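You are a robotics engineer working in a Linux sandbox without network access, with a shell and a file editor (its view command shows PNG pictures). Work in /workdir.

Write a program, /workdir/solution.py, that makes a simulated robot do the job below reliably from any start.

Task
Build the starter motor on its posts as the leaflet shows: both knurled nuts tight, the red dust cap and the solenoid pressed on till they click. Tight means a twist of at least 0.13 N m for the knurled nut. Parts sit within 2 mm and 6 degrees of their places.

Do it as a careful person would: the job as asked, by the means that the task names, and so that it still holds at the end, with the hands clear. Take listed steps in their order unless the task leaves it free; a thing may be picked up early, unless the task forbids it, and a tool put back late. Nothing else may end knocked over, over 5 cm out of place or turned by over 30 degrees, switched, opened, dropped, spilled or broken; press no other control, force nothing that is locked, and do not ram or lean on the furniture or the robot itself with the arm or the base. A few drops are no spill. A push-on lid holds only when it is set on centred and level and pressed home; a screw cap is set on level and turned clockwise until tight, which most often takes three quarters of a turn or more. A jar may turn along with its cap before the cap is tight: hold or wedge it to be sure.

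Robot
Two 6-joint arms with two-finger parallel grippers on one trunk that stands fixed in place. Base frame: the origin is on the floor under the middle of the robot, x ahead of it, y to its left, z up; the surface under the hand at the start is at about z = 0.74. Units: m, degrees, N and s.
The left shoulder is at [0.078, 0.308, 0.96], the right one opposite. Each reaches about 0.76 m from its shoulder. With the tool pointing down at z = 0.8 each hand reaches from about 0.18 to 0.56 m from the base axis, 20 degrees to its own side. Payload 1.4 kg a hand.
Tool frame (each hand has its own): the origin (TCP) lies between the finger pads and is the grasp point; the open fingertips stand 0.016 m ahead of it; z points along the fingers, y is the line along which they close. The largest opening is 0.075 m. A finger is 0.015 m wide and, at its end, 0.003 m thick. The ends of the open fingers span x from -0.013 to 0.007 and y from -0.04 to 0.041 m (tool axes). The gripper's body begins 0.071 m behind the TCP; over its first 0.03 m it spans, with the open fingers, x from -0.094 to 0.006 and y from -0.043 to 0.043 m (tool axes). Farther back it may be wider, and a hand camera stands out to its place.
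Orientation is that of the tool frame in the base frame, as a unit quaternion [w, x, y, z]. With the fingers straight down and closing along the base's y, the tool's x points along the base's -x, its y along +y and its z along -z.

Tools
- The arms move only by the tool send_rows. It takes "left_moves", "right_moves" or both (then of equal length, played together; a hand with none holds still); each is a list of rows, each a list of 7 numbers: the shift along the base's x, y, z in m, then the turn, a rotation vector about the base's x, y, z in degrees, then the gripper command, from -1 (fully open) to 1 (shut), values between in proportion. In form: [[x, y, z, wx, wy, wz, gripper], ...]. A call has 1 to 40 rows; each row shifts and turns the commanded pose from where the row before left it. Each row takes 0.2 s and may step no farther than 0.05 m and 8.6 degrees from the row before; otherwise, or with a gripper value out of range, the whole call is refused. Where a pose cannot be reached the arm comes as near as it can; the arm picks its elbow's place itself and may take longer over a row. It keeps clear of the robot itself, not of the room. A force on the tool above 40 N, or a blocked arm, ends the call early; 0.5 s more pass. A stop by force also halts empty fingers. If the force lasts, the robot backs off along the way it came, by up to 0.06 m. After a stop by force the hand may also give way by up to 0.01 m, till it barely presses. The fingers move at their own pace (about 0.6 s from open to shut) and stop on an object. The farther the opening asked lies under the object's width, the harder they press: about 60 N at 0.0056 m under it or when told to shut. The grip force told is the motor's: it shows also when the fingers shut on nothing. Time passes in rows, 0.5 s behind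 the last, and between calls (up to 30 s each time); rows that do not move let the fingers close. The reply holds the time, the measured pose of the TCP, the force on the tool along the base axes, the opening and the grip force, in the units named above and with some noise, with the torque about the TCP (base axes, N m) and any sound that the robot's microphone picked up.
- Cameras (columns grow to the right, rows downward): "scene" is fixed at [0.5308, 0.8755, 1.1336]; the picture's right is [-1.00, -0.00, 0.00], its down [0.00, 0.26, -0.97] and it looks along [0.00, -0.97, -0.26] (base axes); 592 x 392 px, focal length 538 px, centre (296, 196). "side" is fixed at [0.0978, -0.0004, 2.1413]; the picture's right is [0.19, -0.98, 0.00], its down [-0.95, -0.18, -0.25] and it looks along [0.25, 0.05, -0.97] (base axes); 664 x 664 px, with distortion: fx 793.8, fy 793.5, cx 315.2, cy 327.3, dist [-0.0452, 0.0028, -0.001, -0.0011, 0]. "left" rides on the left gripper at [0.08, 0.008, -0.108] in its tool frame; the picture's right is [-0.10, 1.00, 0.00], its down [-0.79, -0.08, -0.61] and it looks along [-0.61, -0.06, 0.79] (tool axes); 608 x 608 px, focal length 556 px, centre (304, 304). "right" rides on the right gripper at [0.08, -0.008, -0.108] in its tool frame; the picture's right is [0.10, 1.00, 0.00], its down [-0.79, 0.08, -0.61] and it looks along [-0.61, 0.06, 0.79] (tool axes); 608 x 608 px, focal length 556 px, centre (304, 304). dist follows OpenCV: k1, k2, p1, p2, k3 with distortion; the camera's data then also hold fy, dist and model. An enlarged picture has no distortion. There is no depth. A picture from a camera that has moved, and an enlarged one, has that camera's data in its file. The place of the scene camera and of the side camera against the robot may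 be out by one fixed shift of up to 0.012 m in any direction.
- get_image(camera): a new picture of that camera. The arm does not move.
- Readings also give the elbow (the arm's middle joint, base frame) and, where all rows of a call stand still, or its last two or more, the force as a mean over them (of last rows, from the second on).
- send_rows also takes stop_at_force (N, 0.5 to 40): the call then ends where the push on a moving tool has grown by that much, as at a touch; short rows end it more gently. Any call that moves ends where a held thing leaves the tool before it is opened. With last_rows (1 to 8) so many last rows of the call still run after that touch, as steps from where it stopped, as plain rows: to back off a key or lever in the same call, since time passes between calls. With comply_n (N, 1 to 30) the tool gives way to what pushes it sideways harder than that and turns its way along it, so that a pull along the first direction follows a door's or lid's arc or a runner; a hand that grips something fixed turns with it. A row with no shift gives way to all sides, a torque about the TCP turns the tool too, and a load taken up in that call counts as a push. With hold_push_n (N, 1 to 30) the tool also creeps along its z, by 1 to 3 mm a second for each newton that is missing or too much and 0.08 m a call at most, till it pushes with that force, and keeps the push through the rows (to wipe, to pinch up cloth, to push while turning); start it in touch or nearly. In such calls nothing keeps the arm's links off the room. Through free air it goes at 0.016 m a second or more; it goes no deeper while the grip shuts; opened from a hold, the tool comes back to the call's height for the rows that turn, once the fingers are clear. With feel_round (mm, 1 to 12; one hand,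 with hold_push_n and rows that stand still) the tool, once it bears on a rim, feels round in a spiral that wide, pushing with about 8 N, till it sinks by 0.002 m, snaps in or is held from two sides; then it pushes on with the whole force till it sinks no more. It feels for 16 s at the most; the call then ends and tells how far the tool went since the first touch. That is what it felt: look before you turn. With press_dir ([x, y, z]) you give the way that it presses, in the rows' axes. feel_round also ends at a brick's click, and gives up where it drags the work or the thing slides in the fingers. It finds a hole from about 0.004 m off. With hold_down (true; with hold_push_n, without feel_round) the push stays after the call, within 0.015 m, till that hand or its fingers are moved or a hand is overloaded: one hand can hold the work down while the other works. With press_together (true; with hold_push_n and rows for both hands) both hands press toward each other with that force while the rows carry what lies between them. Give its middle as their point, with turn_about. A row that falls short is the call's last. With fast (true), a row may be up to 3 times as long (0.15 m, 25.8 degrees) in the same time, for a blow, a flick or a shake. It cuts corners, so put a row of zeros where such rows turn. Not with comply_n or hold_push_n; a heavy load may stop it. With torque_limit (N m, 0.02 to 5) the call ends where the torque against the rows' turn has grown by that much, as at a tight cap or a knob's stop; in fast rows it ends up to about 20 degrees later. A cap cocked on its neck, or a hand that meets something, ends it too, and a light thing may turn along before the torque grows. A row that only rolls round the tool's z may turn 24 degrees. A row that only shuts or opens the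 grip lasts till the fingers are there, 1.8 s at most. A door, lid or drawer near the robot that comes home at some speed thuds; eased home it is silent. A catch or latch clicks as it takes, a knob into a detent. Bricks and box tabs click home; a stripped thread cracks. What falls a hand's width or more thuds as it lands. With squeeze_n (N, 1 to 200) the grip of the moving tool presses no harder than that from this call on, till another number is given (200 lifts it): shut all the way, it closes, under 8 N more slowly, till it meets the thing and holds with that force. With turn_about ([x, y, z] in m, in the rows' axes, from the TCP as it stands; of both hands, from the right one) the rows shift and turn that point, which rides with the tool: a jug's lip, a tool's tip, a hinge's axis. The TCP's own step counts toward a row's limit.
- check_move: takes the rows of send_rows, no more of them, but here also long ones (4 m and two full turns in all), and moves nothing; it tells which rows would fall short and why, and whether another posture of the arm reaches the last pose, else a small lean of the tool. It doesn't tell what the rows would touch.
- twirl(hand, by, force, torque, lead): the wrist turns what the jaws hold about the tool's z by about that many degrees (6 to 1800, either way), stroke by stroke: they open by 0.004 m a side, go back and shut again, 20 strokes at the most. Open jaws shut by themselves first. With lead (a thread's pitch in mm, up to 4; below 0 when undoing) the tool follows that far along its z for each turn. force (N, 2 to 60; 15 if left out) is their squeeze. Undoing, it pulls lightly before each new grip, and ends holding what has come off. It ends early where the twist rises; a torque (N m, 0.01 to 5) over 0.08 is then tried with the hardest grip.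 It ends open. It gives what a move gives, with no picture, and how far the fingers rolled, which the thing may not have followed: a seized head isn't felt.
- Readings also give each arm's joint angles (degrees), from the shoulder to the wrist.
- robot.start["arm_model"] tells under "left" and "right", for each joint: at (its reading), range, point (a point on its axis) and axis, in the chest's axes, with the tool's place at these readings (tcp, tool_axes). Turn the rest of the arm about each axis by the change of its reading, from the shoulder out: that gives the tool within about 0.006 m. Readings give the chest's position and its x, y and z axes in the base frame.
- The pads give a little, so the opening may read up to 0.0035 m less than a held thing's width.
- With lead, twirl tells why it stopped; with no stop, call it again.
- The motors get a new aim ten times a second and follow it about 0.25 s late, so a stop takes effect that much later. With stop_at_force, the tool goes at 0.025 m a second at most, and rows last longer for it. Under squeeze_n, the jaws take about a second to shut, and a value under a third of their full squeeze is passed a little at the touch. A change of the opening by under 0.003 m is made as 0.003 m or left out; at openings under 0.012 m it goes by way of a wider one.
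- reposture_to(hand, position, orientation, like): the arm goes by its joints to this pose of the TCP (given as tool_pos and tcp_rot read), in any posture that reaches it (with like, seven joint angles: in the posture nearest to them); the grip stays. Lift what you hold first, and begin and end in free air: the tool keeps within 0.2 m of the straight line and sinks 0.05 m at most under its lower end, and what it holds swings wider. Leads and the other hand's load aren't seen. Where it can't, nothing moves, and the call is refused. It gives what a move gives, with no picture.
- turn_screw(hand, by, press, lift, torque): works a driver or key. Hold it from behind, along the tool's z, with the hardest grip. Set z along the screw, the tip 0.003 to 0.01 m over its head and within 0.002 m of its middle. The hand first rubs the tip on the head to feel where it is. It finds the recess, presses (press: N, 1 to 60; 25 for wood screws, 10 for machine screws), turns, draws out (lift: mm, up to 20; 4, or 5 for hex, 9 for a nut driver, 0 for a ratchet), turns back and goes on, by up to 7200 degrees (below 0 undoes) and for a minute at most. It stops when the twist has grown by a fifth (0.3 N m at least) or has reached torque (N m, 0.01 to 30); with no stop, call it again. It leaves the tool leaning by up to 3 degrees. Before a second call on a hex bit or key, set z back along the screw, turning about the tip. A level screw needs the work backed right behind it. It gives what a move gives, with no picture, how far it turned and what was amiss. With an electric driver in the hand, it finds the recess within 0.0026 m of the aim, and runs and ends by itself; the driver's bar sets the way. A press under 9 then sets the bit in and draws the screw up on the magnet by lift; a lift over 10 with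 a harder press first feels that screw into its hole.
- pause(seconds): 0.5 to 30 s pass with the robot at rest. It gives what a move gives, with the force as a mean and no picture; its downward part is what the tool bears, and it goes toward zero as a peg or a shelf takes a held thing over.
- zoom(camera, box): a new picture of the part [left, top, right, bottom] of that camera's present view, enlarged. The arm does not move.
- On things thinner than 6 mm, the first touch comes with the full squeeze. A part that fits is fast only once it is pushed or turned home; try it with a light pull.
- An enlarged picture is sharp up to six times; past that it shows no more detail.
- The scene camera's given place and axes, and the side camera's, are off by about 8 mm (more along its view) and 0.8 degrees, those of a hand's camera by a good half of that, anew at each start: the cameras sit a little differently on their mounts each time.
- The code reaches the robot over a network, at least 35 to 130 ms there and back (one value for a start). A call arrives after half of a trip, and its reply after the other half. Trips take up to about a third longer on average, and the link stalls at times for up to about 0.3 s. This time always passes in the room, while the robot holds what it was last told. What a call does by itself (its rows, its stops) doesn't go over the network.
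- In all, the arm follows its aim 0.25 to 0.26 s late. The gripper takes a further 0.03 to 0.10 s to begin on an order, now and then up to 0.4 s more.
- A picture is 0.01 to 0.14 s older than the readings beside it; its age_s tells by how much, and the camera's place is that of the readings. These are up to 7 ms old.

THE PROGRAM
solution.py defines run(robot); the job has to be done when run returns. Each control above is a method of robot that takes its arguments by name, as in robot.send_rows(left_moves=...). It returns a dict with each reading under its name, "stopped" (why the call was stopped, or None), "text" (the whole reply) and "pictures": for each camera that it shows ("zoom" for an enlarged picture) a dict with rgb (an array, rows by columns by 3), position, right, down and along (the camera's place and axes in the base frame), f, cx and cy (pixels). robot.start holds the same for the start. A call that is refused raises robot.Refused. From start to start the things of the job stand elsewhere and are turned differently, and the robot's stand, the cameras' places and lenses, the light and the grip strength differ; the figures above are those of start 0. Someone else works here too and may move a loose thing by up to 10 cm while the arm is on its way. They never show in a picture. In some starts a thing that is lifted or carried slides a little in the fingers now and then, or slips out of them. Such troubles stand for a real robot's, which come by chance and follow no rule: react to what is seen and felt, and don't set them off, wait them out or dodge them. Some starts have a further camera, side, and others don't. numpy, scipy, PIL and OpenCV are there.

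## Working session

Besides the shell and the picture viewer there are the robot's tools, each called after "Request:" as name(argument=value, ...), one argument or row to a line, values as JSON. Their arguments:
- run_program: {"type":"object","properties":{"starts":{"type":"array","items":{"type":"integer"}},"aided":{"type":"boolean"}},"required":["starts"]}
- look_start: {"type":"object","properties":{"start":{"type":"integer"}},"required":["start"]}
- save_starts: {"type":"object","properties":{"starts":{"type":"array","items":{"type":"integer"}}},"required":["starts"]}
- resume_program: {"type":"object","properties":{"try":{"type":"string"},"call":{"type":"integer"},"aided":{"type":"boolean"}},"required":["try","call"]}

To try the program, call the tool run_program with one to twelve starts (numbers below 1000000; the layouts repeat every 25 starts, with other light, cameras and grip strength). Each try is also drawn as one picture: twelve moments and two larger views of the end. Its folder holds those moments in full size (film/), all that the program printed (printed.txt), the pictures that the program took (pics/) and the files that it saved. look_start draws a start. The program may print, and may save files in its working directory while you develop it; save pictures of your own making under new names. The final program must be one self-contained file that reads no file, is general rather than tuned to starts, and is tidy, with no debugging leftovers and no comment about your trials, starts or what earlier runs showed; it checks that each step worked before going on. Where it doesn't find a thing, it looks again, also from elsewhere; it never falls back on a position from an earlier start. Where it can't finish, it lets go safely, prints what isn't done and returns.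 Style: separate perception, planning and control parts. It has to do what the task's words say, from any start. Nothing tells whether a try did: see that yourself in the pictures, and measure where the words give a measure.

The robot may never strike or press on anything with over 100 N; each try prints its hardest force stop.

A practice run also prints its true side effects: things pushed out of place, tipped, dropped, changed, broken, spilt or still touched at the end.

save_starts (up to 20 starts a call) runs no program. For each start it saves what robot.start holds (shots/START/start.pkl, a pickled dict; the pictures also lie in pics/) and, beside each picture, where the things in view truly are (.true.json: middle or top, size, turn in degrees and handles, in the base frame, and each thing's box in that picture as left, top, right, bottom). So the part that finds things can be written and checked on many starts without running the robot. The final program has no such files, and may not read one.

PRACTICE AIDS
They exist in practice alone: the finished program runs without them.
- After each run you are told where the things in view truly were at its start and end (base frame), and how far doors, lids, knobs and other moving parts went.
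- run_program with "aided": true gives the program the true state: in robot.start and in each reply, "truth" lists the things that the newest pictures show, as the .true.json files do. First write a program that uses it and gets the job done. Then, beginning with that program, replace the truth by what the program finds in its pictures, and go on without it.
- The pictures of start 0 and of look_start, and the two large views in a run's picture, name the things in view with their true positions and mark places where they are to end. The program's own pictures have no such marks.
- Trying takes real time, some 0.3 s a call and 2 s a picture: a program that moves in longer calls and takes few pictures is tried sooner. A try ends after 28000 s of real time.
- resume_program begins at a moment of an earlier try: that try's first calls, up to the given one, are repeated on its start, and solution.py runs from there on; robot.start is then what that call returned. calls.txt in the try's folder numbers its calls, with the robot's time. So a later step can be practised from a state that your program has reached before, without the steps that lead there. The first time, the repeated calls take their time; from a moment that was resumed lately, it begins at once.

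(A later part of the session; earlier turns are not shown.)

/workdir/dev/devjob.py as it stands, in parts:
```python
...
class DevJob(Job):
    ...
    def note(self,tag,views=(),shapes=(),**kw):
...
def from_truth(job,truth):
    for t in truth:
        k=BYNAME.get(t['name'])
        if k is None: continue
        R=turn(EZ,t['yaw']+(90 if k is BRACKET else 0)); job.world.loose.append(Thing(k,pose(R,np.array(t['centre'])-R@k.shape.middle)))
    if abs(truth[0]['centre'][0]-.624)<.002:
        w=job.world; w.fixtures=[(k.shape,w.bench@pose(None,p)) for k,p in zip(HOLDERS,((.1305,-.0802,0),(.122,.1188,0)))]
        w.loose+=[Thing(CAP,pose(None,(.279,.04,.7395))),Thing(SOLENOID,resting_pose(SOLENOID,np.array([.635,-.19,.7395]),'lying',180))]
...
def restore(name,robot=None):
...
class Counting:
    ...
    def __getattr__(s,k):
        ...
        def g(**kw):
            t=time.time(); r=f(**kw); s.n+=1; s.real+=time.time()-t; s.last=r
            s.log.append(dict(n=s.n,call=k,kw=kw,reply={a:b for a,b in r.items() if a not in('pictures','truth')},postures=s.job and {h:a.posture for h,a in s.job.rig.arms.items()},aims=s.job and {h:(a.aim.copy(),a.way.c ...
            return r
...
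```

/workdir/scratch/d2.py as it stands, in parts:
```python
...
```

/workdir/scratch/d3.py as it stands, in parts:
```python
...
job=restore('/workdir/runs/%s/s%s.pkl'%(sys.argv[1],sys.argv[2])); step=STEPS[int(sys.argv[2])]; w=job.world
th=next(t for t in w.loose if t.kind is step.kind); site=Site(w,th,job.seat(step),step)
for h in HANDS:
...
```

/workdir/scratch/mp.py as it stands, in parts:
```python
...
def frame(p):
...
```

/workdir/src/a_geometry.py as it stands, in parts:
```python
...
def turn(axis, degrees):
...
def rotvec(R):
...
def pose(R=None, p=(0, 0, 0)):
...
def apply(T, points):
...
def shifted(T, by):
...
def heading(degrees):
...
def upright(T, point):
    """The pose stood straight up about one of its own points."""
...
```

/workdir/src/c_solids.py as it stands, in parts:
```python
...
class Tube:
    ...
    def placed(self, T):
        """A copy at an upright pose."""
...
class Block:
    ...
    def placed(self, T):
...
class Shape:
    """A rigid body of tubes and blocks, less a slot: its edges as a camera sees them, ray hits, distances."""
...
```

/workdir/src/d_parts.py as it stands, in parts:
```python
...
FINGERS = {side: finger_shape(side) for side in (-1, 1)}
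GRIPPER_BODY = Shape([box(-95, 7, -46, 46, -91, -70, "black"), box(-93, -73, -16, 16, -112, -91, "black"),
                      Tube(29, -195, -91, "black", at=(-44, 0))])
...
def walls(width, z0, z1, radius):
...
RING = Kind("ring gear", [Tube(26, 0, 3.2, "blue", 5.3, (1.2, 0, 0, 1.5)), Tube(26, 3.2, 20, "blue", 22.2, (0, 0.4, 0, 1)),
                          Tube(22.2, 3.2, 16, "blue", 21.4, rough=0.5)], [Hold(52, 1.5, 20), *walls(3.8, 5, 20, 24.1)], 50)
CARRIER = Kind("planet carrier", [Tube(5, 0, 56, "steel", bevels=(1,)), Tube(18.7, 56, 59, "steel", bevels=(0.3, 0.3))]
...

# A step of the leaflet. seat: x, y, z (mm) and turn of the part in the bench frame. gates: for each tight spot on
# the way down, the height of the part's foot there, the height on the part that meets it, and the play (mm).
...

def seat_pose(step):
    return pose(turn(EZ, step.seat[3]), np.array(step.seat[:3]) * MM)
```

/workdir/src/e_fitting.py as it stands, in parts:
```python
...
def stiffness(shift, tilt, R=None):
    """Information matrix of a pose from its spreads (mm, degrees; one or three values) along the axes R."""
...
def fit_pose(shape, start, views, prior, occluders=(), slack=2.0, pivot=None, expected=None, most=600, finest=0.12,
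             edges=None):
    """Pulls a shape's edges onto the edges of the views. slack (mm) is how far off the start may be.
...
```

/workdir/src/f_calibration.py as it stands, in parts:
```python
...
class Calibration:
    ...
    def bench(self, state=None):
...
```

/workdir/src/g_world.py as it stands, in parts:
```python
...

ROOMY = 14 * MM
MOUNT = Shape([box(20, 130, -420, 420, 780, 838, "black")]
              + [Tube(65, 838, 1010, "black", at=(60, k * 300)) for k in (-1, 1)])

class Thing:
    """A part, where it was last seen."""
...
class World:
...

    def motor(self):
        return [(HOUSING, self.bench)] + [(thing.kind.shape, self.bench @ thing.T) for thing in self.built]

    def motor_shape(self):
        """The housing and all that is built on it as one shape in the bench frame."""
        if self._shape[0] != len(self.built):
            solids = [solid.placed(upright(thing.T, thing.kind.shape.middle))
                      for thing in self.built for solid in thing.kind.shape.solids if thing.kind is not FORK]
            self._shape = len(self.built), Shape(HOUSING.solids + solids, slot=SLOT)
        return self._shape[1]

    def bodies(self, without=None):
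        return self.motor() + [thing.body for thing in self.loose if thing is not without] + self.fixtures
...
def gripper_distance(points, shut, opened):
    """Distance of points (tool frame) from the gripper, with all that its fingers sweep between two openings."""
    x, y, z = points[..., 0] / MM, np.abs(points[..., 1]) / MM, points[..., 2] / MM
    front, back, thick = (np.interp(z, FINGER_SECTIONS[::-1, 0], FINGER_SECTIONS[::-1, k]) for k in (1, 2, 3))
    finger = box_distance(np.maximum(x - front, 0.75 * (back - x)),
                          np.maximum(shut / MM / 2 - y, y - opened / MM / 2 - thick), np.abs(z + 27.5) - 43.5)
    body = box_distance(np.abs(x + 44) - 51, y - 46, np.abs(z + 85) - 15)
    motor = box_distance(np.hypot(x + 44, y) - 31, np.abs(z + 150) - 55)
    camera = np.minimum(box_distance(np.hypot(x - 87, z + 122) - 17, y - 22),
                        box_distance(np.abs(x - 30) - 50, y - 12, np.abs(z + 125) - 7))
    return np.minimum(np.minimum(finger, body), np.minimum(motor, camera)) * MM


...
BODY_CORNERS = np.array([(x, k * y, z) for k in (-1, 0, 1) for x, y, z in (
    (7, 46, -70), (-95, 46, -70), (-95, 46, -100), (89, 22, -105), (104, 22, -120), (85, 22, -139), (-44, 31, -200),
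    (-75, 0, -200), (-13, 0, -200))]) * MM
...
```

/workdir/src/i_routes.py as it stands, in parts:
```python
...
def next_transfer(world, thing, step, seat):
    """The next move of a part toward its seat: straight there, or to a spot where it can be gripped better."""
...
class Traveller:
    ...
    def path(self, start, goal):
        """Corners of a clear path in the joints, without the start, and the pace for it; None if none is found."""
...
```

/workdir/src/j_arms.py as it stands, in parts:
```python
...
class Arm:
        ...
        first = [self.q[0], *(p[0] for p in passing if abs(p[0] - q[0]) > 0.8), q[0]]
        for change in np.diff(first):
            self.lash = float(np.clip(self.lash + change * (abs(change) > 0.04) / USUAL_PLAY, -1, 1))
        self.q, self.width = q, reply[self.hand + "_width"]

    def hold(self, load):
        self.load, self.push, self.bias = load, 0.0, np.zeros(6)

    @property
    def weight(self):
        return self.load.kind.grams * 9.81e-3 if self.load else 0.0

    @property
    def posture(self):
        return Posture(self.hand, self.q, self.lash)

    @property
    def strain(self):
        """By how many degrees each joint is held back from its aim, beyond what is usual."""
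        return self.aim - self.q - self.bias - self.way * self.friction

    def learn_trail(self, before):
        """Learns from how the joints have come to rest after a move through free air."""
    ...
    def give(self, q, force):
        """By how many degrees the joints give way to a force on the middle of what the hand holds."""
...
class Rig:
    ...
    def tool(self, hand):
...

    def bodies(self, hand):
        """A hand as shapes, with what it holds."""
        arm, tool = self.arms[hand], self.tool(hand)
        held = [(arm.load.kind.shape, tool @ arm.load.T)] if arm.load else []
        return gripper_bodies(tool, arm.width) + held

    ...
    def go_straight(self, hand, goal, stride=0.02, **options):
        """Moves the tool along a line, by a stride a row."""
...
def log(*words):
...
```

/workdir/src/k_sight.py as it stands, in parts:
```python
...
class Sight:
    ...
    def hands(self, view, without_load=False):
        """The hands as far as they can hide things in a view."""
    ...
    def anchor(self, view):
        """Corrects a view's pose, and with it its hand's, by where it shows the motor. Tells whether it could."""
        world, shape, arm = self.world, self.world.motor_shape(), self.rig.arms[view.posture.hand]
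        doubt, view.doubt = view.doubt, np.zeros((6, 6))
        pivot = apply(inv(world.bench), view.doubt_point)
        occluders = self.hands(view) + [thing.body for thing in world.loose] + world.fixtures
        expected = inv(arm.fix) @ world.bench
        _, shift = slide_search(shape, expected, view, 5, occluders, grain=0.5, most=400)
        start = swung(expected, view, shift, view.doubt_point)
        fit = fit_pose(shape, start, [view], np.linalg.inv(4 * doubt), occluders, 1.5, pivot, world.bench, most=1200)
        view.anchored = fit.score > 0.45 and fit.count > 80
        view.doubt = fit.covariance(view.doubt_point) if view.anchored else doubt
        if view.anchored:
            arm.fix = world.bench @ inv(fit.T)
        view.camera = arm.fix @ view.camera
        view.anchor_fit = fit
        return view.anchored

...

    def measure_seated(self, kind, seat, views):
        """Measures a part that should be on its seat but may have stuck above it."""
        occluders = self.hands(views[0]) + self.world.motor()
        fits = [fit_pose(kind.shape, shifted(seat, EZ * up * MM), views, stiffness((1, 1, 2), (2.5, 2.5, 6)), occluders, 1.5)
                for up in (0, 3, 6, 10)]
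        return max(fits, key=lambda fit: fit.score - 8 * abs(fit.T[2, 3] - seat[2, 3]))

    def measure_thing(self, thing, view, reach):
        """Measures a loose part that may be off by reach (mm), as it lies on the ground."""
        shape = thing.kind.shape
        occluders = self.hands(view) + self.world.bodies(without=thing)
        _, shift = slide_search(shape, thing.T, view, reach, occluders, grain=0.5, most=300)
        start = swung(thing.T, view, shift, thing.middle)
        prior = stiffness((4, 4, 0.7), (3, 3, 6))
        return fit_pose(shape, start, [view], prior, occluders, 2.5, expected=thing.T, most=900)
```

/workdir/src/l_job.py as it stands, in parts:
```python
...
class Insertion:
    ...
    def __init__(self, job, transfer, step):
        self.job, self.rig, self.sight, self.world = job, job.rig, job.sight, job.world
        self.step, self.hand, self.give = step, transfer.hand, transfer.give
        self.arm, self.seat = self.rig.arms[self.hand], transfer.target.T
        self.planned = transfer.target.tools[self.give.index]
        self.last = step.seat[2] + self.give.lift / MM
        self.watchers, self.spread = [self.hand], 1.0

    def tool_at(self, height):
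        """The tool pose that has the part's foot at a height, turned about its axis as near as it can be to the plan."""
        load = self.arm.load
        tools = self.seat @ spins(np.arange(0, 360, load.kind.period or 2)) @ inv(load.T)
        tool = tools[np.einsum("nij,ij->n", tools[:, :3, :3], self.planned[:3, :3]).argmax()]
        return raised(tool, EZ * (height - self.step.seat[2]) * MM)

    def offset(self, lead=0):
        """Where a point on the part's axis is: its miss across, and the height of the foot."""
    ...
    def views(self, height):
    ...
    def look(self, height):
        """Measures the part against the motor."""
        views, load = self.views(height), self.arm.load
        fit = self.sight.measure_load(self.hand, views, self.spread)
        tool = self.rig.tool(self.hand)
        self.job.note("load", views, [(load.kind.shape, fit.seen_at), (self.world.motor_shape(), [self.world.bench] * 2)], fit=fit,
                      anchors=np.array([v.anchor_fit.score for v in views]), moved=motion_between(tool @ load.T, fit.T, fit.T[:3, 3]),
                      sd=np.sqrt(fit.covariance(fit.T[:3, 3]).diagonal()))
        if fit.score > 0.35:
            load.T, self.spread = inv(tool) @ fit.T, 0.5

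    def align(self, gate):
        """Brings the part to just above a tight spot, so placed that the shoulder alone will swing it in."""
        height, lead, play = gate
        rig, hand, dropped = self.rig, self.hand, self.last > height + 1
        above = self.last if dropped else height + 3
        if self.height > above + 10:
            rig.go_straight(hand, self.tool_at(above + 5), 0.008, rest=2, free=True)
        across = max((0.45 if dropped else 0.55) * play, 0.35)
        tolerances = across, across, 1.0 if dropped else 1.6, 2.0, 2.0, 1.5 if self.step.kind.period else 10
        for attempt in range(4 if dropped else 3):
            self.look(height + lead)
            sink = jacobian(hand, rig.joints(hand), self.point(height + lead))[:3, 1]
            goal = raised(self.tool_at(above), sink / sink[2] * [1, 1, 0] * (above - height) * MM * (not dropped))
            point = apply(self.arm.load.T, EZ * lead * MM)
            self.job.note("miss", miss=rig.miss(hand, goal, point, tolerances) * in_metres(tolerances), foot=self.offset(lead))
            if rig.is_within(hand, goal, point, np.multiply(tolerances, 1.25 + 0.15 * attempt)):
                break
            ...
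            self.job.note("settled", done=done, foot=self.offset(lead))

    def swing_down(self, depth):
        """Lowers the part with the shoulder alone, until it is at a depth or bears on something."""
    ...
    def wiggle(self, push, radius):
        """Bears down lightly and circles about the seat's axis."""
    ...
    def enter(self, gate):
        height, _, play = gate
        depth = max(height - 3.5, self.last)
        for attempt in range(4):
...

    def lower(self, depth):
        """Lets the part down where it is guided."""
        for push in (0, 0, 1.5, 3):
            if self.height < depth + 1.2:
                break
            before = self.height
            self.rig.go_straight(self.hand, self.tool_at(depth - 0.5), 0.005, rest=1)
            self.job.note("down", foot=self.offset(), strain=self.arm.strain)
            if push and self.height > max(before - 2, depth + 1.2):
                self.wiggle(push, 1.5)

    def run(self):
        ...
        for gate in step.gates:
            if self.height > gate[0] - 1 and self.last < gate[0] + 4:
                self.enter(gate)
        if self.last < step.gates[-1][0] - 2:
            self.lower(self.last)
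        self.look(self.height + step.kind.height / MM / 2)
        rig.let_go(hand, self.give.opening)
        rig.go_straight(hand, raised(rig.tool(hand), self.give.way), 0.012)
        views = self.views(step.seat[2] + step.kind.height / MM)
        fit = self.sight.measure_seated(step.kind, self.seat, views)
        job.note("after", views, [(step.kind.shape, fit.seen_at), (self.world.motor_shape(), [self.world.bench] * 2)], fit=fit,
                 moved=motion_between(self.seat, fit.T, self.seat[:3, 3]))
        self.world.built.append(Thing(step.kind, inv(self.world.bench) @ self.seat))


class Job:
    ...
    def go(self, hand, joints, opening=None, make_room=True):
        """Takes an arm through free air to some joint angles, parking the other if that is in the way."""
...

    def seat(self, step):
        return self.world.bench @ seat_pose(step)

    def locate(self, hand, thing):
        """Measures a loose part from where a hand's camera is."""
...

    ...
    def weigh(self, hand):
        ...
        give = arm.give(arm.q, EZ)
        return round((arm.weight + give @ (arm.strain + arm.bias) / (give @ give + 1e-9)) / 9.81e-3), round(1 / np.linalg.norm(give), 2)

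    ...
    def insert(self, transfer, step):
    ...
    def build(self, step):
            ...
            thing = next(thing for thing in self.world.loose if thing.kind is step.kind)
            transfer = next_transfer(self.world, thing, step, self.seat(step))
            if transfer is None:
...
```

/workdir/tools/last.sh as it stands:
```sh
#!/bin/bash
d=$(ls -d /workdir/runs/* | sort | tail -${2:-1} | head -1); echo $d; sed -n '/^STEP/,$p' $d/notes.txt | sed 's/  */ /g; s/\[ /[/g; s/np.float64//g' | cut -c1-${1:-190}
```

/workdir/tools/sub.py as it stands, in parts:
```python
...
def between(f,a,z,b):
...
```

View /workdir/scratch/m.jpg

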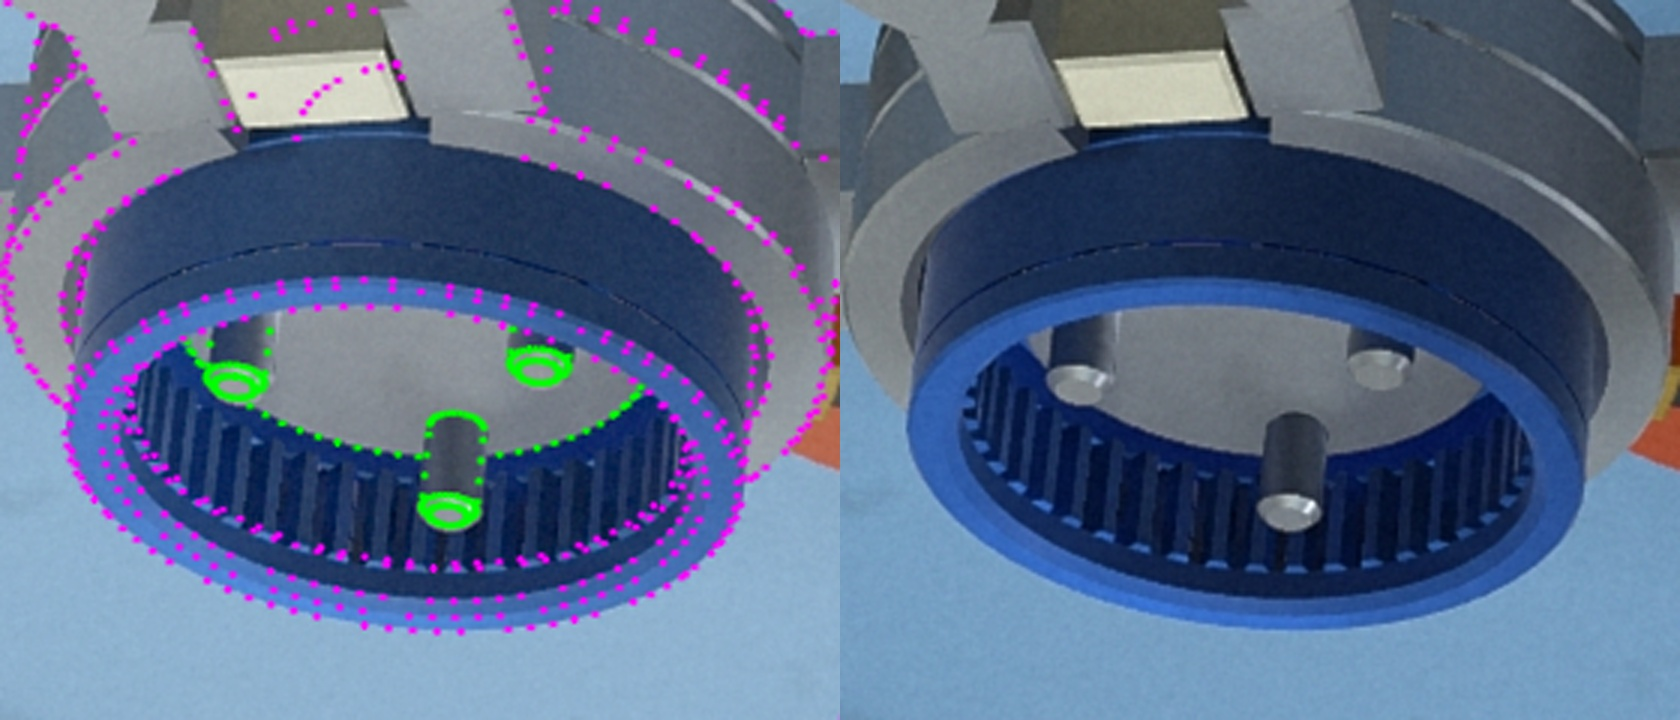

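```bash
cd /workdir; python - <<'E'
import sys; sys.path.insert(0,'tools'); from sub import *
between('d','# A step of the leaflet.','def seat_pose','''# A tight spot on a part's way down: the height of its foot there, the height on the part that meets the spot, the
# play (all mm), and whether the spot belongs to the step's base rather than to the housing.
Gate = namedtuple("Gate", "height lead play on_base", defaults=(False,))
# A step of the leaflet. seat: x, y, z (mm) and turn of the part in the bench frame. slide: how far above its seat
# the part is guided well enough to be let go. base: an earlier part, with play of its own, that this one goes onto.
Step = namedtuple("Step", "kind seat gates slide base", defaults=(None,))
STEPS = [Step(PINION, (0, 0, 11, 0), [Gate(40, 14, 1.7)], 22),
         Step(FORK, (0, -27.3, 46, -90), [Gate(58.7, 4, 0.9)], 8),
         Step(RING, (0, 0, 54, 0), [Gate(63, 0, 2.0)], 4),
         Step(CARRIER, (0, 0, 3, 0), [Gate(57.2, 0, 2.2)], 36),
         *[Step(PLANET, (*heading(a)[:2] * PIN_CIRCLE, 62, 0), [Gate(74, 0, 1.3, True), Gate(70, 0, 0.9, True)], 10, CARRIER)
           for a in THIRDS],
         Step(COVER, (0, 0, 71, 0), [Gate(74, 0, 1.8)], 0),
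         Step(ARMATURE, (0, 0, 62, 0), [Gate(84, 0, 1.6)], 0),
         Step(FRAME, (0, 0, 63, 0), [Gate(170, 0, 4), Gate(112, 14, 2.2, True), Gate(76, 0, 1.5)], 4, ARMATURE),
         Step(BRUSH_PLATE, (0, 0, 140, 45), [Gate(149, 0, 1.0, True)], 0, ARMATURE),
         Step(BRACKET, (0, 0, 145, 0), [Gate(160.5, 9.5, 1.3)], 4),
         Step(CAP, (0, 0, 159, 0), [Gate(169, 0, 1.0)], 0),
         *[Step(NUT, (k * STUD, 0, 159, 0), [Gate(170, 0, 1.2)], 0) for k in (1, -1)],
         Step(PLUNGER, (0, SEAT, 54, 0), [Gate(63, 0, 1.7)], 3),
         Step(SPRING, (0, SEAT, 88, 0), [Gate(99, 0, 1.9, True)], 4, PLUNGER),
         Step(SOLENOID, (0, SEAT, 63, 0), [Gate(110, 0, 4, True), Gate(88, 0, 2.5, True)], 0, PLUNGER)]


''')
sub('d','box(-95, 7, -46, 46, -91, -70, "black")','box(-95, 7, -46, 46, -91, -67, "black")')
sub('g','''y - 46, np.abs(z + 85) - 15)''','''y - 46, np.abs(z + 82.5) - 17.5)''')
sub('g','''    return np.minimum(np.minimum(finger, body), np.minimum(motor, camera)) * MM''','''    sway = 0.028 * np.clip(5 - z, 0, 150)
    return (np.minimum(np.minimum(finger, body), np.minimum(motor, camera)) - sway) * MM''')
sub('g','''(7, 46, -70), (-95, 46, -70)''','''(7, 46, -65), (-95, 46, -65)''')
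sub('g','''    def motor(self):
        return [(HOUSING, self.bench)] + [(thing.kind.shape, self.bench @ thing.T) for thing in self.built]
''','''    def motor(self, without=None):
        return [(HOUSING, self.bench)] + [(thing.kind.shape, self.bench @ thing.T) for thing in self.built if thing is not without]

    def built_part(self, kind):
        return next(thing for thing in self.built if thing.kind is kind)

    def drift(self, step, height):
        """How far the base of a step has taken the step's axis sideways, at a height (mm)."""
        if step.base is None:
            return np.zeros(3)
        ideal = seat_pose(next(s for s in STEPS if s.kind is step.base))
        point = np.r_[step.seat[:2], height] * MM
        return self.bench[:3, :3] @ (apply(self.built_part(step.base).T @ inv(ideal), point) - point) * [1, 1, 0]

    def seat(self, step):
        return shifted(self.bench @ seat_pose(step), self.drift(step, step.seat[2]) * step.gates[-1].on_base)
''')
between('g','    def motor_shape','    def bodies','''    def motor_shape(self):
        """The housing and what is built on it, less the parts that sit loosely, as one shape in the bench frame."""
        firm = [thing for thing in self.built if thing.kind not in LOOSELY_SEATED]
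        if self._shape[0] != len(firm):
            solids = [solid.placed(upright(thing.T, thing.kind.shape.middle)) for thing in firm for solid in thing.kind.shape.solids]
            self._shape = len(firm), Shape(HOUSING.solids + solids, slot=SLOT)
        return self._shape[1]

''')
sub('g','ROOMY = 14 * MM\n','ROOMY = 14 * MM\nLOOSELY_SEATED = (PINION, FORK, CARRIER, PLANET, ARMATURE, PLUNGER, SPRING)\n')
sub('k','''        occluders = self.hands(view) + [thing.body for thing in world.loose] + world.fixtures
''','''        occluders = self.hands(view) + [thing.body for thing in world.loose] + world.fixtures
        occluders += [(thing.kind.shape, world.bench @ thing.T) for thing in world.built if thing.kind in LOOSELY_SEATED]
''')
between('k','    def measure_seated','    def measure_thing','''    def measure_seated(self, kind, seat, views):
        """Measures a part that should be on its seat but may have stuck above it, or have turned."""
        occluders = self.hands(views[0]) + self.world.motor()
        prior = stiffness((1, 1, 2), (2.5, 2.5, 8))
        starts = [shifted(seat, EZ * up * MM) for up in (0, 3, 6, 10)]
        starts += [seat @ pose(turn(EZ, a)) for a in range(-45, 61, 15) if a and kind in (CARRIER, BRUSH_PLATE)]
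        fits = [fit_pose(kind.shape, start, views, prior, occluders, 1.5) for start in starts]
        return max(fits, key=lambda fit: fit.score - 8 * abs(fit.T[2, 3] - seat[2, 3]))

    def measure_built(self, thing, views):
        """Measures anew a part of the motor that has play, where the views show it."""
        occluders = self.hands(views[0]) + self.world.motor(without=thing)
        prior = stiffness(0.3, (0.3, 0.3, 4) if thing.kind is CARRIER else (1.5, 1.5, 4))
        fit = fit_pose(thing.kind.shape, self.world.bench @ thing.T, views, prior, occluders, 1.2, EZ * 10 * MM, most=900)
        if fit.score > 0.45 and fit.count > 40:
            thing.T = inv(self.world.bench) @ fit.T
        return fit

''')
sub('l','''        self.arm, self.seat = self.rig.arms[self.hand], transfer.target.T
''','''        self.arm, self.gate = self.rig.arms[self.hand], step.gates[0]
''')
sub('l','''    def tool_at(self, height):''','''    @property
    def seat(self):
        """The seat, right under the middle of the tight spot that is next."""
        drift = self.world.drift(self.step, self.gate.height + self.gate.lead)
        return shifted(self.world.bench @ seat_pose(self.step), drift * self.gate.on_base)

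    def tool_at(self, height):''')
sub('l','''        tool = self.rig.tool(self.hand)
        self.job.note("load"''','''        tool = self.rig.tool(self.hand)
        if self.step.base:
            base = self.world.built_part(self.step.base)
            seen = self.sight.measure_built(base, views)
            self.job.note("base", fit=seen, at=np.r_[base.T[:3, 3] / MM, np.degrees(rotvec(base.T[:3, :3]))])
        self.job.note("load"''')
sub('l','''        height, lead, play = gate
''','''        height, lead, play, _ = gate
''')
sub('l','''        height, _, play = gate
        depth''','''        self.gate, height = gate, gate.height
        depth''')
sub('l','''        self.world.built.append(Thing(step.kind, inv(self.world.bench) @ self.seat))''','''        T = fit.T if step.kind in LOOSELY_SEATED and fit.score > 0.45 else self.world.seat(step)
        self.world.built.append(Thing(step.kind, inv(self.world.bench) @ T))''')
sub('l','''        fit = self.sight.measure_seated(step.kind, self.seat, views)''','''        fit = self.sight.measure_seated(step.kind, self.world.seat(step), views)''')
between('l','    def seat(self, step):','    def locate','')
sub('l','step, self.seat(step))','step, self.world.seat(step))')
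sub('l','''        if self.last < step.gates[-1][0] - 2:
            self.lower(self.last)
        self.look(self.height + step.kind.height / MM / 2)
''','''        if self.last < step.gates[-1].height - 2:
            self.lower(self.last)
''')
sub('l','''            if self.height > gate[0] - 1 and self.last < gate[0] + 4:''','''            if self.height > gate.height - 1 and self.last < gate.height + 4:''')
sub('l','''        for push in (0, 0, 1.5, 3):
            if self.height < depth + 1.2:
                break
            before = self.height
            self.rig.go_straight(self.hand, self.tool_at(depth - 0.5), 0.005, rest=1)
            self.job.note("down", foot=self.offset(), strain=self.arm.strain)
            if push and self.height > max(before - 2, depth + 1.2):
                self.wiggle(push, 1.5)
''','''        enough = depth + (2.5 if self.give.lift else 1.0)
        if self.height > enough + 3:
            self.rig.go_straight(self.hand, self.tool_at(depth), 0.005, rest=1)
            self.job.note("down", foot=self.offset(), strain=self.arm.strain)
        for push in (1.5, 3):
            if self.height > enough and not self.swing_down(enough - 1.5):
                self.wiggle(push, 1.5)
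''')
sub('dev/devjob.py',"(90 if k is BRACKET else 0)","(90 if k in(BRACKET,CARRIER) else 0)")
sub('dev/devjob.py',"s.log.append(dict(n=s.n,","s.log.append(dict(n=s.n,real=time.time()-t,")
sub('l','''return round((arm.weight''','''return round((arm.weight''')
sub('l',''' / 9.81e-3), round(1 / np.linalg.norm(give), 2)''',''' / 9.81e-3)''')
sub('d','''*walls(3.8, 5, 20, 24.1)], 50)''','''*walls(3.8, 5, 20, 24.1)], 55)''')
E
sed -i 's/job.seat(step)/job.world.seat(step)/' scratch/d2.py scratch/d3.py
cat > scratch/d5.py <<'E'
import sys,os,cProfile,pstats; sys.path.insert(0,'/workdir/dev'); os.chdir('/workdir/scratch')
from devjob import *
job=restore('/workdir/runs/022_start12/s0.pkl'); w=job.world
pr=cProfile.Profile(); pr.enable()
for step in STEPS:
    th=next(t for t in w.loose if t.kind is step.kind); t=time.time(); tr=next_transfer(w,th,step,w.seat(step))
    if tr: T=tr.target.tools[tr.give.index]; print(step.kind.name,tr.hand,'%.1f'%tr.cost,T[:3,2],'lift',round(tr.give.lift*1e3),'w',tr.source.grips.width[tr.take.index],'direct' if tr.target.step else 'stage','%.1fs'%(time.time()-t))
    else: print(step.kind.name,'NONE','%.1fs'%(time.time()-t))
    w.loose.remove(th); w.built.append(Thing(step.kind,seat_pose(step)))
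pr.disable(); pstats.Stats(pr).sort_stats('cumtime').print_stats(18)
E
python scratch/d5.py | cut -c1-150
```

```text
pinion drive right 3.2 [ 0.21  0.84 -0.5 ] lift 9 w 0.022 direct 6.0s
shift fork left 2.1 [ 0.43  0.25 -0.87] lift 0 w 0.012199999999999999 stage 15.0s
ring gear left 2.4 [ 0.55  0.33 -0.77] lift 3 w 0.052000000000000005 direct 4.4s
planet carrier left 3.2 [ 0.84 -0.21 -0.5 ] lift 31 w 0.0374 direct 33.7s
planet gear right 3.4 [ 0.19  0.74 -0.64] lift 10 w 0.016 direct 2.9s
planet gear left 3.3 [ 0.21 -0.74 -0.64] lift 10 w 0.016 direct 4.8s
planet gear left 3.3 [ 0.  0. -1.] lift 10 w 0.016 direct 11.1s
gear cover plate left 2.1 [ 0.01 -0.77 -0.64] lift 0 w 0.02 direct 0.5s
armature left 0.7 [ 0.17 -0.04 -0.98] lift 0 w 0.0424 direct 2.4s
field frame left 0.7 [ 0.48 -0.12 -0.87] lift 0 w 0.06 direct 2.5s
brush plate NONE 3.4s
end bracket left 1.4 [ 0.09 -0.15 -0.98] lift 0 w 0.02 direct 4.4s
dust cap right 3.1 [-0.04 -0.17 -0.98] lift 0 w 0.026000000000000002 stage 9.5s
knurled nut right 1.5 [ 0.54  0.55 -0.64] lift 0 w 0.018000000000000002 direct 3.9s
knurled nut left 2.0 [ 0.  0. -1.] lift 0 w 0.018000000000000002 direct 5.8s
solenoid plunger right 1.1 [ 0.  0. -1.] lift 0 w 0.022 direct 2.1s
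return spring right 1.3 [ 0.25  0.44 -0.87] lift 0 w 0.0126 direct 5.6s
solenoid right 1.4 [-0.33  0.55 -0.77] lift 0 w 0.042 direct 0.5s
         77387508 function calls (77384830 primitive calls) in 118.545 seconds

   Ordered by: cumulative time
   List reduced from 272 to 18 due to restriction <18>

   ncalls  tottime  percall  cumtime  percall filename:lineno(function)
       18    0.000    0.000  118.536    6.585 /workdir/src/i_routes.py:63(next_transfer)
    45292    5.794    0.000  102.424    0.002 /workdir/src/g_world.py:123(clearance)
       58    0.039    0.001   97.639    1.683 /workdir/src/h_grasps.py:189(best_transfer)
     2489    0.549    0.000   95.768    0.038 /workdir/src/h_grasps.py:128(check)
   710835    2.072    0.000   80.267    0.000 /workdir/src/g_world.py:128(distance)
   710835   30.665    0.000   76.251    0.000 /workdir/src/g_world.py:77(gripper_distance)
  3554175    9.500    0.000   34.441    0.000 /workdir/src/g_world.py:72(box_distance)
     2048    0.059    0.000   31.074    0.015 /workdir/src/h_grasps.py:153(ways_out)
     4081    0.180    0.000   23.591    0.006 /workdir/src/h_grasps.py:164(way_out)
  3555374    7.633    0.000   22.122    0.000 {built-in method builtins.sum}
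        3    0.001    0.000   20.926    6.975 /workdir/src/i_routes.py:41(best_route)
       84    0.054    0.001   20.849    0.248 /workdir/src/h_grasps.py:96(__init__)
       15    0.041    0.003   18.084    1.206 /workdir/src/h_grasps.py:66(grips_of)
       15    0.240    0.016   18.043    1.203 /workdir/src/h_grasps.py:29(__init__)
    13775    0.436    0.000   14.760    0.001 /workdir/src/h_grasps.py:45(add_turns)
 12795030   14.488    0.000   14.488    0.000 /workdir/src/g_world.py:73(<genexpr>)
  2843340    2.196    0.000    8.571    0.000 /workdir/src/g_world.py:80(<genexpr>)
```

```bash
cd /workdir && wc -l src/*.py dev/*.py tools/* && cat src/a_geometry.py src/b_kinematics.py
```

```text
    102 src/a_geometry.py
     78 src/b_kinematics.py
    244 src/c_solids.py
    154 src/d_parts.py
    240 src/e_fitting.py
    113 src/f_calibration.py
    160 src/g_world.py
    199 src/h_grasps.py
    182 src/i_routes.py
    224 src/j_arms.py
    134 src/k_sight.py
    344 src/l_job.py
     87 dev/devjob.py
     24 dev/layouts.py
     51 dev/measure.py
     59 dev/simple.py
      0 tools/__pycache__
      2 tools/last.sh
     15 tools/montage.py
     15 tools/plot.py
      6 tools/sub.py
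   2433 totalwc: tools/__pycache__: Is a directory
```

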